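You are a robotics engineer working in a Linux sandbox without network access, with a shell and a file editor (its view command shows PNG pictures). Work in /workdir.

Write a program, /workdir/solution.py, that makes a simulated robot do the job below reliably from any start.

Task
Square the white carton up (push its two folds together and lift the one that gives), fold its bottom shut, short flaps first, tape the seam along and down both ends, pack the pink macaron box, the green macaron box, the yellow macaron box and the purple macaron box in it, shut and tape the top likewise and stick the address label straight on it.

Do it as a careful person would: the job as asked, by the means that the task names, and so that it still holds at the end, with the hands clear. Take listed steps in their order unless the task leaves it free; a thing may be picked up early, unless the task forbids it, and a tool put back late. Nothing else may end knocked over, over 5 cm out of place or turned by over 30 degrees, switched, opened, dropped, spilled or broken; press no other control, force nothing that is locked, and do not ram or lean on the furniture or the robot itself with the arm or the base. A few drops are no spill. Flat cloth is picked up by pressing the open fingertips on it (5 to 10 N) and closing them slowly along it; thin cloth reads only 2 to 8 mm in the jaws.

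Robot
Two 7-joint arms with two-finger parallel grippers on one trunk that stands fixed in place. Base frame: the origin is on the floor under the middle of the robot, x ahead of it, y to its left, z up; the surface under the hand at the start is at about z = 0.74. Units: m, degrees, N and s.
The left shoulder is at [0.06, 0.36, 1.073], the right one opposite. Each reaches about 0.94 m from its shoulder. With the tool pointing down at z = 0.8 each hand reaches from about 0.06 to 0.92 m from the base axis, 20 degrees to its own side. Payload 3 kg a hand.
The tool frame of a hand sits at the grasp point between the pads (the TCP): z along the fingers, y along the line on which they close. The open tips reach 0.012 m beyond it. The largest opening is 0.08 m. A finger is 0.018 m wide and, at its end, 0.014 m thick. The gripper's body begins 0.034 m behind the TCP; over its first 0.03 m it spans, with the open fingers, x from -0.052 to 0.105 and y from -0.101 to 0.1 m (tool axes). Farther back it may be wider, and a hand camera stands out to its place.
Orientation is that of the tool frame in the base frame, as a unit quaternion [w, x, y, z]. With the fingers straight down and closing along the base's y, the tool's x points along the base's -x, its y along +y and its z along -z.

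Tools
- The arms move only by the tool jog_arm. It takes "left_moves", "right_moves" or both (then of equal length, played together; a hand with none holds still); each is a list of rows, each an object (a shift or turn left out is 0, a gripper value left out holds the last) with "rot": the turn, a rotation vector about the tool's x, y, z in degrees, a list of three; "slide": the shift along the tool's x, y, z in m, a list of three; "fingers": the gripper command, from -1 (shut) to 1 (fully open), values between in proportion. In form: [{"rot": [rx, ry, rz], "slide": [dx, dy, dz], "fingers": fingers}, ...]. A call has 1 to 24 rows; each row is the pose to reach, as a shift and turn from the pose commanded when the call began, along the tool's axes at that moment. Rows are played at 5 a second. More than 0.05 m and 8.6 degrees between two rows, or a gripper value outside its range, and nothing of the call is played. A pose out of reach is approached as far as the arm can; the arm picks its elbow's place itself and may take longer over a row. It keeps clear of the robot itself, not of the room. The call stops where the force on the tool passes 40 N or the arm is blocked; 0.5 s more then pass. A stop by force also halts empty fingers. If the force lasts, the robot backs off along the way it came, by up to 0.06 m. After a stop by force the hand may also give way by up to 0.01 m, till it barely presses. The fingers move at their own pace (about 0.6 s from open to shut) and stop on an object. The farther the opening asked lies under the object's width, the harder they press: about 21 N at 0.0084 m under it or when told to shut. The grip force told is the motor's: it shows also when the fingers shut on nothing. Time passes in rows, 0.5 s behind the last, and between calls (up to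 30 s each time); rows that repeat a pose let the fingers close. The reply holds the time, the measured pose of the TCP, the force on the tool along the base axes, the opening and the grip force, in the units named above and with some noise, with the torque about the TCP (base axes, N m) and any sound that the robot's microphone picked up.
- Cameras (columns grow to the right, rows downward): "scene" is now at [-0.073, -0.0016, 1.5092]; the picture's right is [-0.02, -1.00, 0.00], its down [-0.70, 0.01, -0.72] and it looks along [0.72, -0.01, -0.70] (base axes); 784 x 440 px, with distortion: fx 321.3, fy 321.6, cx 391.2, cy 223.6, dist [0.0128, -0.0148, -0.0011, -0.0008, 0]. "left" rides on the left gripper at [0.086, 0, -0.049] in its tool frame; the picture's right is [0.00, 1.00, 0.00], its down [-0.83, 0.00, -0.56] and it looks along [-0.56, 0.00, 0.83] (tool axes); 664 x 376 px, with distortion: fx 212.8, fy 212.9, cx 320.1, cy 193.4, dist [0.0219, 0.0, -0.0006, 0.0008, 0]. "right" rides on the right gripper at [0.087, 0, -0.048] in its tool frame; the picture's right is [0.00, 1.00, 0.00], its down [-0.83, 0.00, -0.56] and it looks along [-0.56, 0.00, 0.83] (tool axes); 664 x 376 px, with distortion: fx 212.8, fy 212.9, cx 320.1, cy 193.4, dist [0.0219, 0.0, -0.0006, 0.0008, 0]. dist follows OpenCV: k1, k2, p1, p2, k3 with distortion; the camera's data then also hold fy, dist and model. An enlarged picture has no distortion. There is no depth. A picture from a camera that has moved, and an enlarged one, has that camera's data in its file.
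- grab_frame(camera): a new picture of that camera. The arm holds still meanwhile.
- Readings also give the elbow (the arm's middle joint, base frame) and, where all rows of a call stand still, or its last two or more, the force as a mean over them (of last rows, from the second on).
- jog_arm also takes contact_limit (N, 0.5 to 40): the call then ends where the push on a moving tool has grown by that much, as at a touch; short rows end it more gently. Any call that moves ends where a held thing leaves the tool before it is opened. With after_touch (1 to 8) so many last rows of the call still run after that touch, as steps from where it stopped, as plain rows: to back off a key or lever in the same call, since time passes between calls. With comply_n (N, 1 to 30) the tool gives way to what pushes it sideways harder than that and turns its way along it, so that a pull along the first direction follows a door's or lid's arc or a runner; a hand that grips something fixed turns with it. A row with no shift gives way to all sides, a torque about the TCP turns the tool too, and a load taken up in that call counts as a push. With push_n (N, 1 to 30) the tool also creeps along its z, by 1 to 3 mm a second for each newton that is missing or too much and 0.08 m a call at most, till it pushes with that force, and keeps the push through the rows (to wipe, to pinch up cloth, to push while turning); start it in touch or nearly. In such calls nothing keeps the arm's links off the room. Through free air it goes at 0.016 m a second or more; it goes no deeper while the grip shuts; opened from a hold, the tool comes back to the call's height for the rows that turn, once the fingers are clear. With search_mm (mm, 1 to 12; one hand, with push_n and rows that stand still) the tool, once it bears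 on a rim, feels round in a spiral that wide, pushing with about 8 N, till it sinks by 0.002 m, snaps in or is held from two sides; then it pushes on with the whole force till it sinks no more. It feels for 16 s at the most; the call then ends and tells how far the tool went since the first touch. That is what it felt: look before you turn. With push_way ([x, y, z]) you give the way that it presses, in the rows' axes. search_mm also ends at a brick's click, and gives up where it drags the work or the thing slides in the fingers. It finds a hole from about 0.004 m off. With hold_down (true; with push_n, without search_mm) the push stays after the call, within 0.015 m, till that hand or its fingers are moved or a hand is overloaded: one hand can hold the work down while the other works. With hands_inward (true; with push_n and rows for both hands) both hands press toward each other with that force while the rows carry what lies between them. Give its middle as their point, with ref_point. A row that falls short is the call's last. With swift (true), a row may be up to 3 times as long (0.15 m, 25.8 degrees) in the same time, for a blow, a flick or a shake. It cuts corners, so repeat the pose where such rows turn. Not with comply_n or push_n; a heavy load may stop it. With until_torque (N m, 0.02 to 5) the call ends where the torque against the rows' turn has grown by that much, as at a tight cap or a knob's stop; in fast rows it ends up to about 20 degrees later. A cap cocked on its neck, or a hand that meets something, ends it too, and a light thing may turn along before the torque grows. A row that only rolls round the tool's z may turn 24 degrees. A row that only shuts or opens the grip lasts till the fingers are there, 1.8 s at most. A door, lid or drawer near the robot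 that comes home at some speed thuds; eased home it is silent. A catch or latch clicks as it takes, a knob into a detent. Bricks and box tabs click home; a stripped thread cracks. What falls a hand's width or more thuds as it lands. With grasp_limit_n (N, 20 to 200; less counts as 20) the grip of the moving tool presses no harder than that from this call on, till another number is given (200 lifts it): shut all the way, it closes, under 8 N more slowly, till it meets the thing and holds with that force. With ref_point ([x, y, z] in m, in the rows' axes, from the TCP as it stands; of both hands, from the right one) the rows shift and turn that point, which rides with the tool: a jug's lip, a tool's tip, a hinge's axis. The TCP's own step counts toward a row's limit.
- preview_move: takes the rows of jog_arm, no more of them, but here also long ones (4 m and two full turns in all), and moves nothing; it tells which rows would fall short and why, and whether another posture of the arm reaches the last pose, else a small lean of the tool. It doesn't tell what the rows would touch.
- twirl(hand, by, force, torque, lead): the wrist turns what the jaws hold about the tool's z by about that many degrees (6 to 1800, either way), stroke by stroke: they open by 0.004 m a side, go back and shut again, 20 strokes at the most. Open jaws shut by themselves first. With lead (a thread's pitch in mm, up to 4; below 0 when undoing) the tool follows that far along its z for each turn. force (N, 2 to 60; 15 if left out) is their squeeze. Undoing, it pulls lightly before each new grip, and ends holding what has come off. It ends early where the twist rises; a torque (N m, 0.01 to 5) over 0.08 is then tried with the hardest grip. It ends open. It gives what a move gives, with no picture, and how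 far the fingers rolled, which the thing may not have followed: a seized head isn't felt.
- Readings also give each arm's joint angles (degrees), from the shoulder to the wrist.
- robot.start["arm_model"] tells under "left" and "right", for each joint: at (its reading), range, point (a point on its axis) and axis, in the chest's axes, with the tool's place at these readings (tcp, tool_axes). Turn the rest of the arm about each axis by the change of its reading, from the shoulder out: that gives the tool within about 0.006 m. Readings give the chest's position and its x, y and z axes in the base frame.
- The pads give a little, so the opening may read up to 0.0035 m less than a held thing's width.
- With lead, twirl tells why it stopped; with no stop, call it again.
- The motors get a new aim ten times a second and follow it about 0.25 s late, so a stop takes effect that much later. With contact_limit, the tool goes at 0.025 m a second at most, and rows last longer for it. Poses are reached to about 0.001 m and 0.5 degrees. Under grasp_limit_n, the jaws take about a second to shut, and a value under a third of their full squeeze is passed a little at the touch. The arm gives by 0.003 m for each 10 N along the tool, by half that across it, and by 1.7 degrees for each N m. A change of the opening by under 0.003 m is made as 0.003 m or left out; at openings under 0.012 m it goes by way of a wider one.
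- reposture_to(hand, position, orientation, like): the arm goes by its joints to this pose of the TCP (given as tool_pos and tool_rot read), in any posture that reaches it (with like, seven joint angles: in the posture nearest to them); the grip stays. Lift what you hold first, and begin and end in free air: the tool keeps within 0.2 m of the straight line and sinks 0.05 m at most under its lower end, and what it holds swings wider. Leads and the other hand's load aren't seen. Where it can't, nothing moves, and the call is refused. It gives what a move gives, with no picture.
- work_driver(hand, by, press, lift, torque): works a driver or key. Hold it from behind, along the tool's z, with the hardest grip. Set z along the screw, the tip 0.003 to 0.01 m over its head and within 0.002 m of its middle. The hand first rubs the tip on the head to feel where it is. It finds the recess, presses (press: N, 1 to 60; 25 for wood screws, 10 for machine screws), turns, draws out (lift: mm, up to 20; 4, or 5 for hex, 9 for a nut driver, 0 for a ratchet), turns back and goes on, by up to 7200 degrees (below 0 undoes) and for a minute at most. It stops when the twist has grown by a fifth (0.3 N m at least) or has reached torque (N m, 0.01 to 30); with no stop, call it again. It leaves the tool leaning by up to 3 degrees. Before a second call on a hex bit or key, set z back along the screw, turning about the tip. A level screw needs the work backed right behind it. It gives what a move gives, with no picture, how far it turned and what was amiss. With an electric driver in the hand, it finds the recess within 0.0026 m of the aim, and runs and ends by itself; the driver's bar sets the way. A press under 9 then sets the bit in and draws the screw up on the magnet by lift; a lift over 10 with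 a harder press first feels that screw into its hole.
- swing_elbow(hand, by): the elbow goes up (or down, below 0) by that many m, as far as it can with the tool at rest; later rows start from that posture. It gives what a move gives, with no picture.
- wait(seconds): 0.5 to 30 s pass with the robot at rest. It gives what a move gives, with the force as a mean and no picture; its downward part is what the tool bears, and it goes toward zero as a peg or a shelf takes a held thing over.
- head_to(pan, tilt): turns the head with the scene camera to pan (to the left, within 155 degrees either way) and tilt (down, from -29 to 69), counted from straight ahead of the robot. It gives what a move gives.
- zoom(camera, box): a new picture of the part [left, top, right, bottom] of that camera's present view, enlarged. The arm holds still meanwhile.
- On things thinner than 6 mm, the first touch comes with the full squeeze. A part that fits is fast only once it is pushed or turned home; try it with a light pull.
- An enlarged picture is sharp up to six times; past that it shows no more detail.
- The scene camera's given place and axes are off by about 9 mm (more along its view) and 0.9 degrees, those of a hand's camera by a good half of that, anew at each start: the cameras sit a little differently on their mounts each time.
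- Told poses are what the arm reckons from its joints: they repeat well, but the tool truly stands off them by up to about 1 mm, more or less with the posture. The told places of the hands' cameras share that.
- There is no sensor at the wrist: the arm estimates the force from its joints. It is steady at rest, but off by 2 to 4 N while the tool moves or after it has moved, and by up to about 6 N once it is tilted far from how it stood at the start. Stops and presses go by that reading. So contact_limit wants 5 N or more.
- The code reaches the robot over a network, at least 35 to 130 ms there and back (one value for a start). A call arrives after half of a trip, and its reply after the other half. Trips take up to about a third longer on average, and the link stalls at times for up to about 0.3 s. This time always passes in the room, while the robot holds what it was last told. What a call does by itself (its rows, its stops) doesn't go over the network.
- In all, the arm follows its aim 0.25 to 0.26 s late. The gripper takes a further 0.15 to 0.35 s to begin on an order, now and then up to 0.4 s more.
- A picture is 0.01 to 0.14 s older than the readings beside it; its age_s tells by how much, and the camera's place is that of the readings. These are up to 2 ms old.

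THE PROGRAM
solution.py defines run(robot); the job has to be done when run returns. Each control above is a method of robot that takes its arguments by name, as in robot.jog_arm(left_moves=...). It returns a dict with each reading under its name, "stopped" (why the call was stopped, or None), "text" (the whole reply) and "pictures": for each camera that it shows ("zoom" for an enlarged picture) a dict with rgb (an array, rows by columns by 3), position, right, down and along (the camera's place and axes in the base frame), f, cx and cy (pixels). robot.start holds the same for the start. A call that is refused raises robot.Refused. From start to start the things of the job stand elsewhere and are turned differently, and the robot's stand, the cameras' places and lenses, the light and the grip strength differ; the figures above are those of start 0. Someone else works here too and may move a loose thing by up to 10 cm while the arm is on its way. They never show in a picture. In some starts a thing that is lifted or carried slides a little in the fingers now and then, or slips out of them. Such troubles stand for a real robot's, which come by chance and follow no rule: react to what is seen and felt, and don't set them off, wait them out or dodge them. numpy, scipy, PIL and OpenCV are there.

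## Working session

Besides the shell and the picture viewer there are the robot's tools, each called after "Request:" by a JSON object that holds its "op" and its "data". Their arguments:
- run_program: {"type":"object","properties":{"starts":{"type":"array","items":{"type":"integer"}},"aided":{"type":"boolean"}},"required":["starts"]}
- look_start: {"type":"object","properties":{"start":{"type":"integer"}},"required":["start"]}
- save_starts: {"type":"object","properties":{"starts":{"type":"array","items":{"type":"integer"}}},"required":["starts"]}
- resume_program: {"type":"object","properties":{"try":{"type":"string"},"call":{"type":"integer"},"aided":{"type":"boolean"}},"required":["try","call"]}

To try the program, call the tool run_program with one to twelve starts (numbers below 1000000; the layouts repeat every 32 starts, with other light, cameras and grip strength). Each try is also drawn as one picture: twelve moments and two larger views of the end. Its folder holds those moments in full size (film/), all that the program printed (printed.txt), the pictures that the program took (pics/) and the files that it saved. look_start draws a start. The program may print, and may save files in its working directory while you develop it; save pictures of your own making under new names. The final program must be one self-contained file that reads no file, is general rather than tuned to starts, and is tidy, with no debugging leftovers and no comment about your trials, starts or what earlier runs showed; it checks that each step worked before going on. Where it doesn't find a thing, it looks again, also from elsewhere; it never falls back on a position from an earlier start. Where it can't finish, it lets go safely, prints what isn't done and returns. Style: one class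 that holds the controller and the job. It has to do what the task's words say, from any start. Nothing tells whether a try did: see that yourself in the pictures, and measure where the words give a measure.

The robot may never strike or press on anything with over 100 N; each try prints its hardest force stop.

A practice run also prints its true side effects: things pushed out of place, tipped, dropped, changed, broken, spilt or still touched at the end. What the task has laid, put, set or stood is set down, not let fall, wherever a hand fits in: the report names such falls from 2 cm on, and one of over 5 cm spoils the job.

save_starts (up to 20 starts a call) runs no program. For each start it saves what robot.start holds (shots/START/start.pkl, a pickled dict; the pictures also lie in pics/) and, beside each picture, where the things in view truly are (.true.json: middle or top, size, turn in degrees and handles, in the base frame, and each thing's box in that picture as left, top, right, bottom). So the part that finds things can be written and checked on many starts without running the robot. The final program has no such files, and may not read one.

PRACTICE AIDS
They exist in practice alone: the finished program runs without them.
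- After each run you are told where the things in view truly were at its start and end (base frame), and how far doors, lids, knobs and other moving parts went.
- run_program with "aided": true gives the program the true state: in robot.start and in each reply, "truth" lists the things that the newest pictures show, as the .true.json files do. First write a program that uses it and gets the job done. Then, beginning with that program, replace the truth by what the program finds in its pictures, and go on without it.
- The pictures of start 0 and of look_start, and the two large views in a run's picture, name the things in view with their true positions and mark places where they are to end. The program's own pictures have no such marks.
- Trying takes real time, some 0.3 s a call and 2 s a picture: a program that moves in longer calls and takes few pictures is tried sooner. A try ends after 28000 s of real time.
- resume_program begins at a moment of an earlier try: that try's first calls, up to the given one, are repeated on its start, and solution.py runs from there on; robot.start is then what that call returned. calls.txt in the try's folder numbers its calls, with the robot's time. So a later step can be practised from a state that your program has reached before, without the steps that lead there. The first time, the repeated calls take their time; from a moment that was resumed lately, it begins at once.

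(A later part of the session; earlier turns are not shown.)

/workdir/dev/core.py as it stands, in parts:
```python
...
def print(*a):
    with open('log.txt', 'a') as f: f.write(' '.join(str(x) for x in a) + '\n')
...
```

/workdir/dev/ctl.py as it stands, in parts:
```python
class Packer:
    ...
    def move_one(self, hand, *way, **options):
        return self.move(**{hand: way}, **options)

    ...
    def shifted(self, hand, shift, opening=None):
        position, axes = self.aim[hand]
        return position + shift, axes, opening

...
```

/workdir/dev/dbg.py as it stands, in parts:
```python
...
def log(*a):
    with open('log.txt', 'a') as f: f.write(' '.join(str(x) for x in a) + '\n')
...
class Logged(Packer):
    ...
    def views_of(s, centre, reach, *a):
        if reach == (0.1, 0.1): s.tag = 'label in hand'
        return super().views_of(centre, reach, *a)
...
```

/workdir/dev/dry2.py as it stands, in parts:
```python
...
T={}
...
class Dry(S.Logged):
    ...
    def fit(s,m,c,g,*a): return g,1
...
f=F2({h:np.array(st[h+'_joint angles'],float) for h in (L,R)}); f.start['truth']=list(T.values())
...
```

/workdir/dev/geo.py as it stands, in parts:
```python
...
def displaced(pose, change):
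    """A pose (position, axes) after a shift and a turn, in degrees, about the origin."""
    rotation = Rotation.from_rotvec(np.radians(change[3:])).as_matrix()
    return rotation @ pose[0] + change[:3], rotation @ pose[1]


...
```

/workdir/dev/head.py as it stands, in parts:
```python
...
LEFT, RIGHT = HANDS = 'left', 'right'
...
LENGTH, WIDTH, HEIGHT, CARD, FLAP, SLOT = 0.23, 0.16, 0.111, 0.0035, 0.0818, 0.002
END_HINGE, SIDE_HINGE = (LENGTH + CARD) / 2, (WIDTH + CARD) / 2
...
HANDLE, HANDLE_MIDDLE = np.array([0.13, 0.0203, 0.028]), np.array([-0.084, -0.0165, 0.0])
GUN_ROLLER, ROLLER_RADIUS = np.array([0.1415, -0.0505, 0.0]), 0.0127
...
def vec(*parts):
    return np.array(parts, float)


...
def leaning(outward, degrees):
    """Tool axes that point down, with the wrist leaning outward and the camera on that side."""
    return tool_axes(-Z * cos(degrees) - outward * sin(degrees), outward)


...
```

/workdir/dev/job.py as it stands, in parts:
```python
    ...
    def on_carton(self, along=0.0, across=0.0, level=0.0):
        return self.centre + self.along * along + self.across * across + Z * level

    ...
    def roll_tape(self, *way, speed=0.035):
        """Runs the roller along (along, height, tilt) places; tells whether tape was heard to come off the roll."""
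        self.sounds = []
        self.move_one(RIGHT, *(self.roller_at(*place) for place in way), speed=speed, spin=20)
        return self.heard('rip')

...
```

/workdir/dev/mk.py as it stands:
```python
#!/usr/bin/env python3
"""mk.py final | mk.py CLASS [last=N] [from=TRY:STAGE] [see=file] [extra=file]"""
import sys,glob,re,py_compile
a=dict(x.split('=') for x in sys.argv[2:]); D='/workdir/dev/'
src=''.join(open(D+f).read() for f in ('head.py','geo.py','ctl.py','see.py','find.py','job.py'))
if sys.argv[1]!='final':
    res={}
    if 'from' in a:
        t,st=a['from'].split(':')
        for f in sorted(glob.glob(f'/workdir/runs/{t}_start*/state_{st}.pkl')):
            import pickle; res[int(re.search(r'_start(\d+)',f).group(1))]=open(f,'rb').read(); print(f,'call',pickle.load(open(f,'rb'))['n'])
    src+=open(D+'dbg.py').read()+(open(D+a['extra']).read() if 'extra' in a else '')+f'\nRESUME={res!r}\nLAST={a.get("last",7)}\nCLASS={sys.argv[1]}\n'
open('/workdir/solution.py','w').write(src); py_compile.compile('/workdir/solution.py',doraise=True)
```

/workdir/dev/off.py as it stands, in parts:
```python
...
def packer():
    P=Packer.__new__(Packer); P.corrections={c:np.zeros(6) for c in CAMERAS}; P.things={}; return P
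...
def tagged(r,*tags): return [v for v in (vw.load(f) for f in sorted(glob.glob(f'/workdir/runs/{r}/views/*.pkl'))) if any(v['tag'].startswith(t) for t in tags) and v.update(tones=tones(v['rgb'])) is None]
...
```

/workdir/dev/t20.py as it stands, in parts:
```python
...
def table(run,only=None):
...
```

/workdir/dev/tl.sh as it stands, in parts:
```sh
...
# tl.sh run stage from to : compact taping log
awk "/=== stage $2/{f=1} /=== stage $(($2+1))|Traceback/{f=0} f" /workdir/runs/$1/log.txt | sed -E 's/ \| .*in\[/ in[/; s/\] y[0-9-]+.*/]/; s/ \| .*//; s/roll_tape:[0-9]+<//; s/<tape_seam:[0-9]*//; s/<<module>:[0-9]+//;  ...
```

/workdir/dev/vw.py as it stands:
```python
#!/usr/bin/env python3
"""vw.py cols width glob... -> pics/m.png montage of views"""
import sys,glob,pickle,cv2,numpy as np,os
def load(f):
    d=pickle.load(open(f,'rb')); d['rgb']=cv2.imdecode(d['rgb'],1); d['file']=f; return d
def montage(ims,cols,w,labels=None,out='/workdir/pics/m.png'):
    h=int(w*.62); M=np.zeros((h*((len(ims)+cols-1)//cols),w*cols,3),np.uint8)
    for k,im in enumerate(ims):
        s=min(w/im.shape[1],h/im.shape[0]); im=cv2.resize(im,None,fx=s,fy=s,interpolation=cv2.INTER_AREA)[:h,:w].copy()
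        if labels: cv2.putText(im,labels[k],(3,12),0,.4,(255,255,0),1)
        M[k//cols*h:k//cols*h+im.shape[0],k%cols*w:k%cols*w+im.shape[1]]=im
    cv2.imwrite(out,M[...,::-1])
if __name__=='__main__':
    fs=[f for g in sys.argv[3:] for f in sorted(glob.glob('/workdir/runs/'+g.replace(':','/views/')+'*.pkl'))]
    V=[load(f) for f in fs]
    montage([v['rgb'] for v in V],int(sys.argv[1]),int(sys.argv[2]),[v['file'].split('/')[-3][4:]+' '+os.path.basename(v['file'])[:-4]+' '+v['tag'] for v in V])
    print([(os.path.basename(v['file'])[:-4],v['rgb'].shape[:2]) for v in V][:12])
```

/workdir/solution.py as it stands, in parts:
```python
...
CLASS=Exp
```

```bash
cd /workdir/runs; grep -n "^TAIL" 02[5-8]_start*/solution.py | cut -c1-70 | awk -F: '!s[$3]++'; grep -E "tape_end|tape_seam|cut_tape|round_corner|bear_on|press_" 026_start1/log.txt | sed -E 's/ \|.*//; s/roll_tape:[0-9]+<//; s/ l F\[[^]]*\]//' | cut -c1-110 | head -60; grep -c snap 02[5-8]_start*/log.txt
```

```text
027_start0/solution.py:29:TAIL = 0.052  # how far the tape runs down a
027_start10/solution.py:29:TAIL = 0.052  # how far the tape runs down 
028_start0/solution.py:29:TAIL = 0.05  # how far the tape runs down an
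028_start13/solution.py:29:TAIL = 0.05  # how far the tape runs down a
#84 t147 hold_seam:542<tape_seam:562 L[480 33 1000] F[-1 1 0] o50
#85 t149 hold_seam:544<tape_seam:562 L[480 32 948] F[1 0 12] o49
#87 t153 take_gun:501<tape_seam:564 R[624 -219 878] F[-1 0 0] o60
#89 t154 take_gun:506<tape_seam:564 R[624 -219 813] F[0 2 0] o60
#90 t156 take_gun:507<tape_seam:564 R[624 -219 768] F[1 0 -1] o60
#91 t157 take_gun:508<tape_seam:564 R[624 -219 768] F[-1 0 0] o22
#92 t159 take_gun:512<tape_seam:564 R[624 -219 803] F[0 1 -5] o22 T[-0.1 0.2 -0.1] gun[-1 1 -1]
#93 t164 tape_seam:565<<module>:74 R[750 -90 1166] F[0 -2 -5] o22 T[0. 0.1 0.3] gun[0 1 1]
#94 t165 tape_seam:565<<module>:74 R[764 -17 1155] F[1 -2 -6] o22 T[-0.1 0. 0.4] gun[0 1 1]
#97 t168 tape_seam:568<<module>:74 R[763 -16 1045] F[0 0 -4] o22 T[-0.1 0.1 0.2] gun[0 1 0]
#98 t169 tape_seam:570 R[743 -13 1044] F[4 -3 -4] o22 T[-0.2 -0.4 0.3] gun[0 1 0]
#99 t171 tape_seam:571 R[742 -13 1086] F[4 -3 -5] o22 T[-0.2 -0.5 0.2] gun[-1 1 0]
#100 t174 tape_seam:570 R[740 -13 1045] F[5 -3 -4] o22 T[-0.3 -0.8 0.2] gun[-1 1 0] heard: rip
#101 t176 tape_seam:571 R[740 -13 1086] F[4 -3 -5] o22 T[-0.5 -0.8 0.2] gun[-1 1 0] heard: rip
#102 t181 tape_seam:577 R[616 10 1127] F[1 -2 3] o22 T[-0.1 0.2 0.1] gun[0 1 0] heard: rip, rip, rip
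#103 t186 hold_beside_seam:548<tape_seam:578 L[565 78 963] F[-2 2 0] o70 T[-0.1 0.2 0.2] gun[-1 1 0]
#104 t187 hold_beside_seam:551<tape_seam:578 L[564 79 949] F[-2 0 8] o70 T[-0.2 0.2 0.2] gun[-1 1 0]
#105 t192 tape_seam:579 R[430 43 1129] F[1 0 4] o22 T[-0.2 0.1 0.3] gun[0 0 0] heard: rip, rip, rip, rip
#106 t193 tape_seam:579 R[416 45 1128] F[1 -2 3] o22 T[-0.4 -0.2 0.3] gun[-1 0 0]
#107 t198 tape_seam:580 R[296 66 1063] F[0 -2 -4] o22 T[-0.3 0.4 0.4] gun[-1 1 0]
#108 t200 tape_seam:584 R[302 66 1052] F[-4 -2 -4] o22 T[-0.1 0.9 0.3] gun[0 0 0] heard: rip
#109 t202 tape_seam:585 R[303 65 1003] F[-4 -2 -4] o22 T[-0.1 0.9 0.2] gun[-1 0 1] heard: rip
#110 t203 cut_tape:600 R[322 61 1020] F[-3 -2 -4] o22 T[-0.2 0.8 0.1] gun[0 1 0]
#111 t204 cut_tape:600 R[331 60 1027] F[-1 -1 -4] o22 T[0.1 0.3 0.2] gun[-1 1 0] heard: snap
#112 t207 tape_seam:590<<module>:74 R[357 55 1156] F[-1 -2 -5] o22 T[-0.2 0.2 0. ] gun[-1 1 0]
#113 t209 tape_seam:591<<module>:74 R[520 -76 1194] F[0 -1 -4] o22 T[-0.3 0.1 0.2] gun[0 0 0]
#114 t214 return_gun:533<tape_seam:592 R[624 -219 789] F[0 1 -3] o22 T[-0.3 0.4 0.1] gun[-1 1 1]
#115 t215 return_gun:534<tape_seam:592 R[624 -219 768] F[0 0 -1] o22 T[0. 0.1 -0.1] gun[-1 1 0]
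#116 t217 return_gun:535<tape_seam:592 R[624 -219 767] F[-1 1 0] o60 T[-0.1 -0.2 -0.1] gun[-1 1 -1]
#117 t218 return_gun:537<tape_seam:592 R[623 -219 867] F[0 1 0] o60
#118 t219 tape_seam:593<<module>:74 L[574 137 1005] F[-1 -1 -1] o70
#119 t223 park:208<tape_seam:594 L[540 280 1130] F[-1 1 0] o80 R[539 -280 1130] F[-1 2 0] o80
#246 t445 hold_seam:542<tape_seam:562 L[478 33 921] F[0 -1 1] o50
#247 t447 hold_seam:544<tape_seam:562 L[478 32 869] F[0 3 12] o49
#249 t451 take_gun:501<tape_seam:564 R[623 -216 878] F[0 0 1] o60
#251 t452 take_gun:506<tape_seam:564 R[622 -216 814] F[-1 1 1] o60
#252 t454 take_gun:507<tape_seam:564 R[622 -215 768] F[0 1 2] o60
#253 t455 take_gun:508<tape_seam:564 R[622 -216 768] F[-1 0 1] o22
#254 t457 take_gun:512<tape_seam:564 R[623 -216 803] F[0 0 -3] o22 T[-0.2 0.2 -0.1] gun[-3 1 -1]
#255 t463 tape_seam:565<<module>:74 R[747 -88 1087] F[1 -2 -4] o22 T[-0.4 0.1 0.3] gun[-2 1 0]
#256 t464 tape_seam:565<<module>:74 R[760 -14 1077] F[0 -2 -5] o22 T[-0.2 0.1 0.1] gun[-3 1 0]
#259 t466 tape_seam:568<<module>:74 R[759 -14 966] F[0 -2 -4] o22 T[-0.4 0.2 0.3] gun[-2 1 0]
#260 t468 tape_seam:570 R[739 -11 966] F[6 -2 -5] o22 T[-0.2 -0.8 0.4] gun[-2 1 0] heard: rip
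#261 t469 tape_seam:571 R[738 -10 1008] F[4 -3 -4] o22 T[-0.3 -0.6 0.1] gun[-2 1 0] heard: snap, rip
#262 t475 tape_seam:577 R[612 12 1050] F[2 -2 5] o22 T[-0.1 0.4 0.3] gun[-3 1 0] heard: rip, rip, rip
#263 t479 hold_beside_seam:548<tape_seam:578 L[562 80 884] F[-1 1 1] o70 T[-0.2 0.4 0.3] gun[-3 1 0]
#264 t481 hold_beside_seam:551<tape_seam:578 L[562 79 870] F[-2 -1 8] o70 T[-0.2 0.4 0.2] gun[-3 1 0]
#265 t486 tape_seam:579 R[426 43 1052] F[0 -2 2] o22 T[-0.1 0. 0.1] gun[-2 1 -1] heard: rip, rip, rip, rip
#266 t487 tape_seam:579 R[411 46 1051] F[0 -1 -3] o22 T[-0.2 0.3 0.3] gun[-3 1 -1]
#267 t492 tape_seam:580 R[291 67 987] F[0 -2 -4] o22 T[-0.2 0.3 0.1] gun[-2 1 0]
#268 t494 tape_seam:584 R[298 65 976] F[-6 -1 -4] o22 T[-0.1 1. 0.1] gun[-3 1 0] heard: rip
#269 t496 tape_seam:585 R[297 66 926] F[-4 0 -4] o22 T[-0.1 0.8 0.2] gun[-3 1 0] heard: rip, snap, rip
#270 t497 cut_tape:600 R[317 62 943] F[-2 -1 -6] o22 T[0. 0.8 0.3] gun[-3 0 0]
#271 t498 cut_tape:600 R[326 61 951] F[-1 -1 -5] o22 T[0.1 0.5 0.3] gun[-3 0 0] heard: snap
#272 t501 tape_seam:590<<module>:74 R[353 56 1079] F[0 0 -5] o22 T[-0.1 0.3 0.2] gun[-3 1 0]
#273 t502 tape_seam:591<<module>:74 R[517 -75 1117] F[0 -2 -5] o22 T[-0.2 0.2 0.2] gun[-3 1 0]
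#274 t507 return_gun:533<tape_seam:592 R[622 -216 788] F[-2 1 -4] o22 T[-0.1 0. -0.1] gun[-2 0 0]
#275 t508 return_gun:534<tape_seam:592 R[622 -216 768] F[1 2 -2] o22 T[-0.3 0.1 -0. ] gun[-3 1 0]
#276 t510 return_gun:535<tape_seam:592 R[622 -216 767] F[0 2 0] o60 T[-0.2 0. -0.1] gun[-3 1 -1]
#277 t511 return_gun:537<tape_seam:592 R[622 -216 867] F[0 1 0] o60
025_start0/log.txt:0
025_start10/log.txt:1
025_start12/log.txt:1
025_start13/log.txt:0
025_start2/log.txt:1
025_start7/log.txt:1
026_start0/log.txt:0
026_start1/log.txt:4
026_start10/log.txt:0
026_start13/log.txt:1
026_start4/log.txt:0
027_start0/log.txt:2
027_start10/log.txt:0
027_start13/log.txt:2
027_start4/log.txt:1
028_start0/log.txt:1
028_start13/log.txt:1
028_start2/log.txt:1
```

```bash
cd /workdir/runs/029_start0; sed -n 105,110p calls.txt | cut -c1-200; cd /workdir/dev; cat > x3.py <<'EOF'
class Exp(Logged):
    def allow_for_slip(s):
        n = len(s.sounds); super().allow_for_slip(); log('   zoom sounds', s.sounds[n:])
    def tape_end(s, side, start, finish, tilt):
        if side < 0: raise RuntimeError('done')
        touch = END_HINGE + CARD / 2 + ROLLER_RADIUS
        for bite in (-.001, .0005, .002): s.roll_tape((touch - bite, start, tilt), speed=.02)
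        for h in np.arange(start + .005, finish + .001, .005): s.roll_tape((touch - .002, h, tilt), speed=.02)
    def hold_beside_seam(s): raise KeyboardInterrupt
    def let_go(s): pass
def run(robot):
    try: CLASS(robot).run()
    except KeyboardInterrupt: pass
EOF
./mk.py Exp last=2 from=029:2 extra=x3.py >/dev/null
```

```text
105 208.8 s jog_arm
106 208.9 s zoom
107 212.4 s jog_arm
108 212.5 s zoom
109 213.6 s jog_arm
110 214.4 s jog_arm
```

Request:
{"op": "resume_program", "data": {"try": "029_start0", "call": 92, "aided": true}}

```text
start 0: the program ran to its end; ended at 235 s after 33 calls; force stops 0; side effects: pc carton back bottom is still touched; pc carton front bottom is still touched; pc gun is still touched; picture: runs/031_start0/film.png
truly, at the start (base frame, m): white carton middle [0.615, 0.119, 0.742], turned -71.0 degrees; pink macaron box middle [0.623, 0.31, 0.762], turned -176.0 degrees; white carton inside top [0.568, 0.103, 0.823], turned -71.0 degrees; green macaron box middle [0.604, 0.462, 0.762], turned -57.0 degrees; yellow macaron box middle [0.685, -0.491, 0.762], turned -63.0 degrees; purple macaron box middle [0.852, -0.442, 0.762], turned 114.0 degrees; address label middle [0.795, 0.37, 0.815], turned -111.0 degrees; white carton back bottom flap middle [0.575, -0.063, 0.751], turned to 0.0 degrees (shut 90.0, open 0.0); red tape gun middle [0.677, -0.237, 0.769], turned -3.0 degrees; white carton back wall middle [0.667, -0.032, 0.751], turned to 178.0 degrees (shut 90.0, open 0.0); white carton front bottom flap middle [0.524, 0.088, 0.742], turned to 0.0 degrees (shut 90.0, open 0.0); white carton left bottom flap middle [0.517, 0.123, 0.748], turned to 0.0 degrees (shut 90.0, open 0.0); white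 carton back top flap middle [0.758, -0.002, 0.751], turned to 0.0 degrees (shut 90.0, open 0.0); rose topped shell middle [0.62, 0.755, 0.76], turned -90.0 degrees; shell saucer middle [0.62, 0.755, 0.742], turned -90.0 degrees; white carton left wall middle [0.604, 0.152, 0.748], turned to 2.0 degrees (shut 90.0, open 0.0)
truly, at the end (base frame, m): white carton middle [0.626, 0.092, 0.876], turned 157.0 degrees; pink macaron box middle [0.623, 0.31, 0.762], turned -176.0 degrees; green macaron box middle [0.604, 0.462, 0.762], turned -57.0 degrees; yellow macaron box middle [0.685, -0.491, 0.762], turned -63.0 degrees; purple macaron box middle [0.852, -0.442, 0.762], turned 114.0 degrees; address label middle [0.795, 0.37, 0.815], turned -111.0 degrees; white carton right bottom flap middle [0.52, 0.046, 0.928], turned to 90.0 degrees (shut 90.0, open 0.0); red tape gun middle [0.654, -0.007, 1.09], turned -27.0 degrees; white carton right wall middle [0.483, 0.064, 0.876], turned to 87.6 degrees (shut 90.0, open 0.0); white carton back bottom flap middle [0.572, -0.018, 0.932], turned to 90.3 degrees (shut 90.0, open 0.0); white carton front bottom flap middle [0.61, 0.055, 0.932], turned to 90.3 degrees (shut 90.0, open 0.0); white carton back wall middle [0.556, -0.056, 0.876], turned to 92.4 degrees (shut 90.0, open 0.0); white carton left bottom flap middle [0.661, -0.01, 0.928], turned to 90.0 degrees (shut 90.0, open 0.0); white carton right top flap middle [0.483, 0.064, 0.784], turned to 0.0 degrees (shut 90.0, open 0.0); white carton back top flap middle [0.556, -0.055, 0.78], turned to 1.4 degrees (shut 90.0, open 0.0); white carton left wall middle [0.698, -0.028, 0.876], turned to 87.6 degrees (shut 90.0, open 0.0)
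truly, parts that move: white carton back bottom flap turns from 90 (shut) to 0 (open) degrees: 0 at the start, -78.4 to 90.3 on the way, 90.3 at the end; white carton back wall turns from 90 (shut) to 0 (open) degrees: 178 at the start, 54.1 to 178 on the way, 92.4 at the end; white carton front bottom flap turns from 90 (shut) to 0 (open) degrees: 0 at the start, -78.3 to 90.3 on the way, 90.3 at the end; white carton left bottom flap turns from 90 (shut) to 0 (open) degrees: 0 at the start, 0 to 118.2 on the way, 90 at the end; white carton back top flap turns from 90 (shut) to 0 (open) degrees: 0 at the start, 0 to 2.6 on the way, 1.4 at the end; white carton left wall turns from 90 (shut) to 0 (open) degrees: 2 at the start, 2 to 125.9 on the way, 87.6 at the end; white carton left top flap turns from 90 (shut) to 0 (open) degrees: 0 at the start, 0 to 0 on the way, 0 at the end; white carton front top flap turns from 90 (shut) to 0 (open) degrees: 0 at the start, 0 to 1.8 on the way, 1.6 at the end
```

```bash
cd /workdir/dev; grep -v "^resumed" ../runs/031_start0/log.txt | sed -E 's/ \| .*//; s/roll_tape:[0-9]+<//; s/ l F\[[^]]*\]//; s/:[0-9]+//g' | sed -n '15,45p' | cut -c1-140; python3 -c "
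import t20
for r in t20.table('031_start0'): print(*r)" | cut -c1-80
```

```text
  held [ 0.   0.9  0.6 -0.6  1.3 -0.1] 0.85
   zoom sounds []
#107 t210 tape_seam<<module> R[864 -97 973] F[-1 3 -3] o22 T[0.6 -0.2 -0.4] g22 gun[-3 1 -1] t90
  held [-13.3   1.8   5.2  -0.    3.4  -0.3] 0.85
   zoom sounds []
#109 t212 tape_end R[864 -105 980] F[-1 4 -4] o22 T[0.5 -0.2 -0.6] g21 gun[10 0 -8] t89
#110 t213 tape_end R[863 -105 980] F[0 3 -4] o22 T[0.6 -0.3 -0.6] g21 gun[10 1 -8] t89
#111 t213 tape_end R[861 -104 980] F[0 4 -4] o22 T[0.5 -0.3 -0.5] g21 gun[10 1 -8] t89
#112 t214 tape_end R[861 -104 985] F[-1 3 -4] o22 T[0.5 -0.3 -0.4] g21 gun[10 1 -9] t89
#113 t215 tape_end R[861 -104 990] F[0 3 -5] o22 T[0.6 -0.3 -0.5] g21 gun[10 1 -9] t89
#114 t216 tape_end R[862 -104 995] F[0 3 -5] o22 T[0.8 -0.2 -0.4] g20 gun[11 0 -9] t89
#115 t217 tape_end R[861 -105 1000] F[0 2 -5] o22 T[0.7 -0.2 -0.4] g21 gun[10 1 -8] t89
#116 t218 tape_end R[862 -104 1005] F[0 3 -5] o22 T[0.9 -0.4 -0.5] g21 gun[10 1 -8] t89
#117 t219 tape_end R[862 -104 1010] F[0 3 -4] o22 T[0.6 -0.3 -0.4] g21 gun[10 1 -8] t89
#118 t220 tape_end R[862 -104 1015] F[-1 4 -5] o22 T[0.8 -0.3 -0.5] g21 gun[10 1 -9] t89
#119 t221 tape_end R[862 -105 1020] F[-1 4 -5] o22 T[0.7 -0.2 -0.6] g20 gun[10 1 -9] t89
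#120 t222 tape_end R[862 -104 1026] F[-1 4 -5] o22 T[0.7 -0.3 -0.6] g21 gun[11 1 -8] t89
#121 t228 round_corner R[769 -66 1125] F[0 3 -4] o22 T[0.8 -0. -0.1] g21 gun[10 0 -8] t87
#122 t229 round_corner R[742 -55 1136] F[-1 3 -4] o22 T[1. -0.1 -0.4] g21 gun[10 1 -8] t87
  held [12.7  1.1 -4.6 -0.5 -2.  -0.1] 0.85
   zoom sounds []
#124 t231 bear_on_top R[734 -44 1127] F[-1 0 5] o22 T[0.9 0.2 -0.2] g21 gun[-3 1 -2] t90 heard: rip
#125 t234 tape_seam R[634 -2 1132] F[0 4 5] o22 T[1. 0. -0.3] g20 gun[-3 1 -2] t90 heard: rip, rip
109 tape_end B [135, -14, -46] yaw3.1 F-2 o22.0 
110 tape_end B [134, -15, -47] yaw3.2 F-2 o22.0 
111 tape_end B [132, -14, -46] yaw3.1 F-2 o22.0 
112 tape_end B [132, -15, -41] yaw3.1 F-2 o22.0 
113 tape_end B [132, -15, -37] yaw3.1 F-1 o22.0 
114 tape_end B [132, -15, -31] yaw3.1 F-1 o22.0 
115 tape_end B [132, -15, -27] yaw3.1 F-1 o22.0 
116 tape_end B [132, -14, -21] yaw3.1 F-2 o22.0 
117 tape_end B [133, -14, -16] yaw3.1 F-1 o22.0 
118 tape_end B [133, -14, -11] yaw3.1 F-2 o22.0 
119 tape_end B [132, -15, -6] yaw3.1 F-3 o22.0 
120 tape_end B [133, -14, -1] yaw3.1 F-2 o22.0 
121 round_corner B [120, -15, 21] yaw1.7 F-1 o22.0 
122 round_corner B [115, -15, 23] yaw1.0 F-2 o22.0 
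124 bear_on_top B [110, -1, 12] yaw0.8 F-1 o22.0  rip
125 tape_seam B [28, -1, 13] yaw0.9 F-2 o22.0  rip, rip
```

```bash
cd /workdir/dev; cat > x4.py <<'EOF'
class Exp(Logged):
    def tape_seam(s):
        s.n = 111
        for k in range(9):
            s.move_one(RIGHT, s.shifted(RIGHT, Z * .005 - s.along * (.001 if k == 0 else 0)), speed=.02)
        s.move_one(RIGHT, s.shifted(RIGHT, s.along * .01), speed=.02)
        for k in range(6): s.move_one(RIGHT, s.shifted(RIGHT, Z * .015), speed=.03)
        s.views_of(s.on_carton(.12), (.1, .1), ['scene'], s.rim + .1)
EOF
./mk.py Exp last=2 from=029:2 extra=x4.py >/dev/null
```

```text
(no output)
```

Request:
{"op": "resume_program", "data": {"try": "029_start0", "call": 111, "aided": true}}

```text
start 0: the program ran to its end; ended at 233 s after 17 calls; force stops 0; side effects: pc carton back bottom is still touched; pc carton front bottom is still touched; pc gun is still touched; picture: runs/032_start0/film.png
truly, at the start (base frame, m): white carton middle [0.615, 0.119, 0.742], turned -71.0 degrees; pink macaron box middle [0.623, 0.31, 0.762], turned -176.0 degrees; white carton inside top [0.568, 0.103, 0.823], turned -71.0 degrees; green macaron box middle [0.604, 0.462, 0.762], turned -57.0 degrees; yellow macaron box middle [0.685, -0.491, 0.762], turned -63.0 degrees; purple macaron box middle [0.852, -0.442, 0.762], turned 114.0 degrees; address label middle [0.795, 0.37, 0.815], turned -111.0 degrees; white carton back bottom flap middle [0.575, -0.063, 0.751], turned to 0.0 degrees (shut 90.0, open 0.0); red tape gun middle [0.677, -0.237, 0.769], turned -3.0 degrees; white carton back wall middle [0.667, -0.032, 0.751], turned to 178.0 degrees (shut 90.0, open 0.0); white carton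 front bottom flap middle [0.524, 0.088, 0.742], turned to 0.0 degrees (shut 90.0, open 0.0); white carton left bottom flap middle [0.517, 0.123, 0.748], turned to 0.0 degrees (shut 90.0, open 0.0); white carton back top flap middle [0.758, -0.002, 0.751], turned to 0.0 degrees (shut 90.0, open 0.0); rose topped shell middle [0.62, 0.755, 0.76], turned -90.0 degrees; shell saucer middle [0.62, 0.755, 0.742], turned -90.0 degrees; white carton left wall middle [0.604, 0.152, 0.748], turned to 2.0 degrees (shut 90.0, open 0.0)
truly, at the end (base frame, m): white carton middle [0.625, 0.092, 0.876], turned 157.0 degrees; pink macaron box middle [0.623, 0.31, 0.762], turned -176.0 degrees; green macaron box middle [0.604, 0.462, 0.762], turned -57.0 degrees; yellow macaron box middle [0.685, -0.491, 0.762], turned -63.0 degrees; purple macaron box middle [0.852, -0.442, 0.762], turned 114.0 degrees; address label middle [0.795, 0.37, 0.815], turned -111.0 degrees; white carton right bottom flap middle [0.519, 0.046, 0.928], turned to 89.7 degrees (shut 90.0, open 0.0); red tape gun middle [0.846, -0.088, 1.061], turned 154.0 degrees; white carton back bottom flap middle [0.571, -0.018, 0.932], turned to 90.0 degrees (shut 90.0, open 0.0); white carton right wall middle [0.482, 0.063, 0.876], turned to 87.6 degrees (shut 90.0, open 0.0); white carton front bottom flap middle [0.609, 0.055, 0.932], turned to 90.0 degrees (shut 90.0, open 0.0); white carton back wall middle [0.555, -0.056, 0.876], turned to 92.4 degrees (shut 90.0, open 0.0); white carton left bottom flap middle [0.661, -0.01, 0.928], turned to 89.7 degrees (shut 90.0, open 0.0); white carton right top flap middle [0.482, 0.064, 0.784], turned to 0.0 degrees (shut 90.0, open 0.0); white carton back top flap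 middle [0.556, -0.055, 0.78], turned to 1.6 degrees (shut 90.0, open 0.0); white carton front top flap middle [0.625, 0.092, 0.78], turned to 1.2 degrees (shut 90.0, open 0.0)
truly, parts that move: white carton back bottom flap turns from 90 (shut) to 0 (open) degrees: 0 at the start, 0 to 90 on the way, 90 at the end; white carton back wall turns from 90 (shut) to 0 (open) degrees: 178 at the start, 92.4 to 178 on the way, 92.4 at the end; white carton front bottom flap turns from 90 (shut) to 0 (open) degrees: 0 at the start, 0 to 90 on the way, 90 at the end; white carton left bottom flap turns from 90 (shut) to 0 (open) degrees: 0 at the start, 0 to 89.7 on the way, 89.7 at the end; white carton back top flap turns from 90 (shut) to 0 (open) degrees: 0 at the start, 0 to 1.9 on the way, 1.6 at the end; white carton left wall turns from 90 (shut) to 0 (open) degrees: 2 at the start, 2 to 87.6 on the way, 87.6 at the end; white carton right bottom flap turns from 90 (shut) to 0 (open) degrees: 88.8 at the start, 88.8 to 89.7 on the way, 89.7 at the end; white carton right wall turns from 90 (shut) to 0 (open) degrees: 87.6 at the start, 87.6 to 87.6 on the way, 87.6 at the end
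The carton is packed, taped and labelled.
```

```bash
cd /workdir/dev; grep "^#" ../runs/032_start0/log.txt | sed -E 's/ \| .*//; s/ l F\[[^]]*\]//; s/tape_seam[^ ]*//' | cut -c1-140; ./vw.py 1 800 032_start0:1
```

```text
#112 t216  R[853 -98 974] F[3 1 -5] o23
#113 t217  R[854 -98 979] F[3 1 -6] o23
#114 t218  R[854 -97 985] F[2 1 -5] o23
#115 t219  R[853 -97 989] F[3 1 -5] o23 heard: rip
#116 t220  R[854 -97 995] F[2 2 -6] o23
#117 t221  R[854 -98 1000] F[1 3 -6] o23
#118 t222  R[854 -97 1005] F[3 2 -5] o23
#119 t223  R[854 -97 1009] F[3 2 -5] o23 heard: rip
#120 t224  R[854 -97 1014] F[3 3 -5] o23
#121 t225  R[862 -99 1014] F[-1 4 -5] o23
#122 t226  R[861 -100 1030] F[0 4 -4] o23
#123 t228  R[862 -100 1044] F[-1 2 -4] o23
#124 t229  R[862 -100 1059] F[-2 3 -4] o23
#125 t230  R[863 -100 1075] F[0 3 -4] o23
#126 t231  R[862 -100 1089] F[-1 3 -5] o23
#127 t232  R[863 -100 1104] F[0 2 -5] o23
[('128_scene', (443, 784))]
```

View /workdir/pics/m.png

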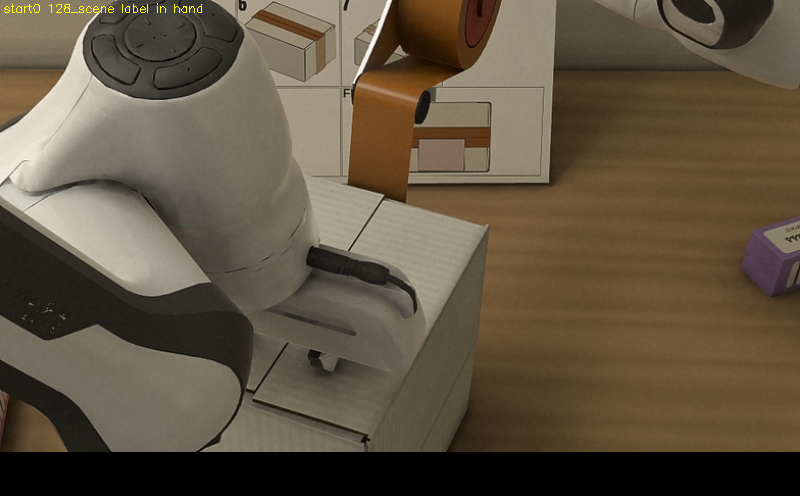

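```bash
cd /workdir/dev; cat > t21.py <<'EOF'
from off import *
import off
def est(P,v,held,spread):
    position,axes=v['hands'][held['hand']][:2]
    def block(state):
        centre,own=displaced(held['pose'],state)
        return [(position+axes@(centre+own@held['middle']),axes@own,held['size']/2)]
    return max((P.fit(block,held['colour'],vec(0,0,0,0,p,0),spread,[v],(0.012,0.008,0.005,0.003,0.002,0.001)) for p in (0,-16,16)),key=lambda f:f[1])
for r in ['029_start0','029_start2','029_start5','029_start13','031_start0']:
    out=[]
    for v in tagged(r,'held red'):
        P=packer(); P.corrections=v['corrections']; h=dict(v['held'])
        point,tool=vec(-0.039,HANDLE_MIDDLE[1],0.004),leaning(-X,-14); h['pose']=(-tool.T@point,tool.T)
        st,sh=est(P,v,h,vec(1e-5,.002,.01,1,10,1))
        out.append('%d:z%.0f p%.1f s%.0f'%(v['n'],st[2]*1000,st[4],sh*100))
    print(r,' | '.join(out))
EOF
python3 t21.py; cat dry2.py; grep -B3 -A22 "shut_long_flaps.*wait\|^#.* release" ../runs/029_start5/full.txt | grep -i "mean" | head -3
```

```text
029_start0 101:z-2 p-1.4 s84 | 106:z1 p0.9 s82 | 108:z0 p-1.5 s87 | 126:z5 p30.2 s47
029_start2 101:z1 p0.1 s85 | 106:z0 p0.2 s83 | 108:z1 p-2.0 s87 | 115:z0 p0.4 s86 | 121:z1 p0.6 s97 | 146:z1 p0.5 s84
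029_start5 106:z0 p0.2 s83 | 111:z1 p0.3 s84 | 113:z2 p-2.4 s86 | 119:z2 p0.7 s87 | 125:z2 p0.4 s93 | 141:z1 p0.8 s82 | 299:z-1 p0.5 s83 | 304:z0 p0.7 s84 | 306:z1 p-2.1 s85 | 313:z-1 p0.1 s84 | 321:z0 p0.2 s93 | 334:z-1 p0.9 s81
029_start13 117:z0 p0.5 s81 | 122:z1 p1.3 s83 | 124:z2 p-1.1 s86 | 131:z1 p0.9 s85 | 139:z2 p1.9 s85 | 164:z1 p1.5 s85
031_start0 101:z0 p0.2 s87 | 106:z1 p1.3 s85 | 108:z1 p-0.8 s87 | 123:z0 p1.0 s87
"""offline kinematic dry run of the whole job: python3 dry2.py layout [-v]"""
import sys,tempfile
NO=int(sys.argv[1]); exec(open('/workdir/dev/dry.py').read().split("if __name__")[0])
import importlib.util
sp=importlib.util.spec_from_file_location('sol','/workdir/solution.py'); S=importlib.util.module_from_spec(sp); sp.loader.exec_module(S)
os.chdir(tempfile.mkdtemp('_start%d'%NO))
T={}
for c in ('scene','left','right'): T.update({x['name']:x for x in json.load(open(f'/workdir/shots/{NO}/pics/000_{c}.true.json'))['things']})
T.setdefault('purple macaron box',{'centre':[.85,-.03,.76],'yaw':-86})
st=pickle.load(open(f'/workdir/shots/{NO}/start.pkl','rb'))
class F2(Fake):
    def read(s):
        r=Fake.read(s); r['text']='heard: rip snap'; r['chest position']=[0,0,1.073]
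        for h in (L,R):
            if s.g[h]<.001: r[h+'_opening']=.022 if W[1] in '26' else .046
        return r
W=['','']
class Dry(S.Logged):
    def call(s,control,**k):
        s.n+=1; W[0]=s.where(); W[1]=s.stage; s.robot.n=s.n-1
        import io,contextlib; b=io.StringIO()
        with contextlib.redirect_stdout(b): rep=S.Packer.call(s,control,**k)
        if b.getvalue(): builtins.print(s.stage,W[0],b.getvalue().strip())
        return rep
    def picture(s,*a): pass
    def views_of(s,*a): return [None]
    def fit(s,m,c,g,*a): return g,1
    def locate(s,look,v,g,*a): return g,1
    def note_thing(s,*a): pass
    def sight(s,n,*a): return n!='label'
    def seen_in_fingers(s): return np.zeros(6),1
    def colour_share(s,*a): return 1
    def find_stripe(s,*a): return 0
    def measure_table(s): pass
    def note_mount(s,*a): pass
    def survey(s):
        s.table_edge=S.EDGES[NO]+.02; s.table_back=S.BACKS[NO]
        if not s.things: s.things={n:s.true_thing(n) for n in [*S.NAMES,'flat']}
        s.park(); S.Packer.calibrate(s)
        for x, y, bearing in ((0.55, 0.38, 160), (0.68, 0.3, 100), (0.62, 0.45, 60)):
            s.move(**{hand: [s.lookout(hand, x, y * S.SIDE[hand], 0.38, bearing)] for hand in (L,R)}); s.park()
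    def has_moved(s,*a): return False
    def find_carton(s,*a): return True
    def find_thing(s,n): pass
    def packing_place(s):
        p=super().packing_place(); builtins.print('packing place',p,[float(round(s.room_to_grip(*s.things[n],p),3)) for n in s.unpacked],round(S.rectangle_gap(s.clutter(),p,8,(.117,.082)),3)); return p
    def bring_box_near(s,n,p): super().bring_box_near(n,p); builtins.print('relocated',n,s.things[n])
    def plan_slide(s):
        w=super().plan_slide(); cl=s.clutter()
        (lambda *a:0)('slide',s.things['flat'],'->',w[-1],'gap %.3f room %.3f'%(min(S.rectangle_gap(cl,*p,(.1373,.195)) for p in w),S.rectangle_gap(cl,*w[-1],(.045,.195)))); return w
f=F2({h:np.array(st[h+'_joint angles'],float) for h in (L,R)}); f.start['truth']=list(T.values())
Dry(f).run(); builtins.print('sim time',round(f.t))
left_mean force: [1.28, -1.3, 15.24]
right_mean force: [-0.01, 2.28, -1.52]
left_mean force: [-0.04, 1.7, -0.39]
```

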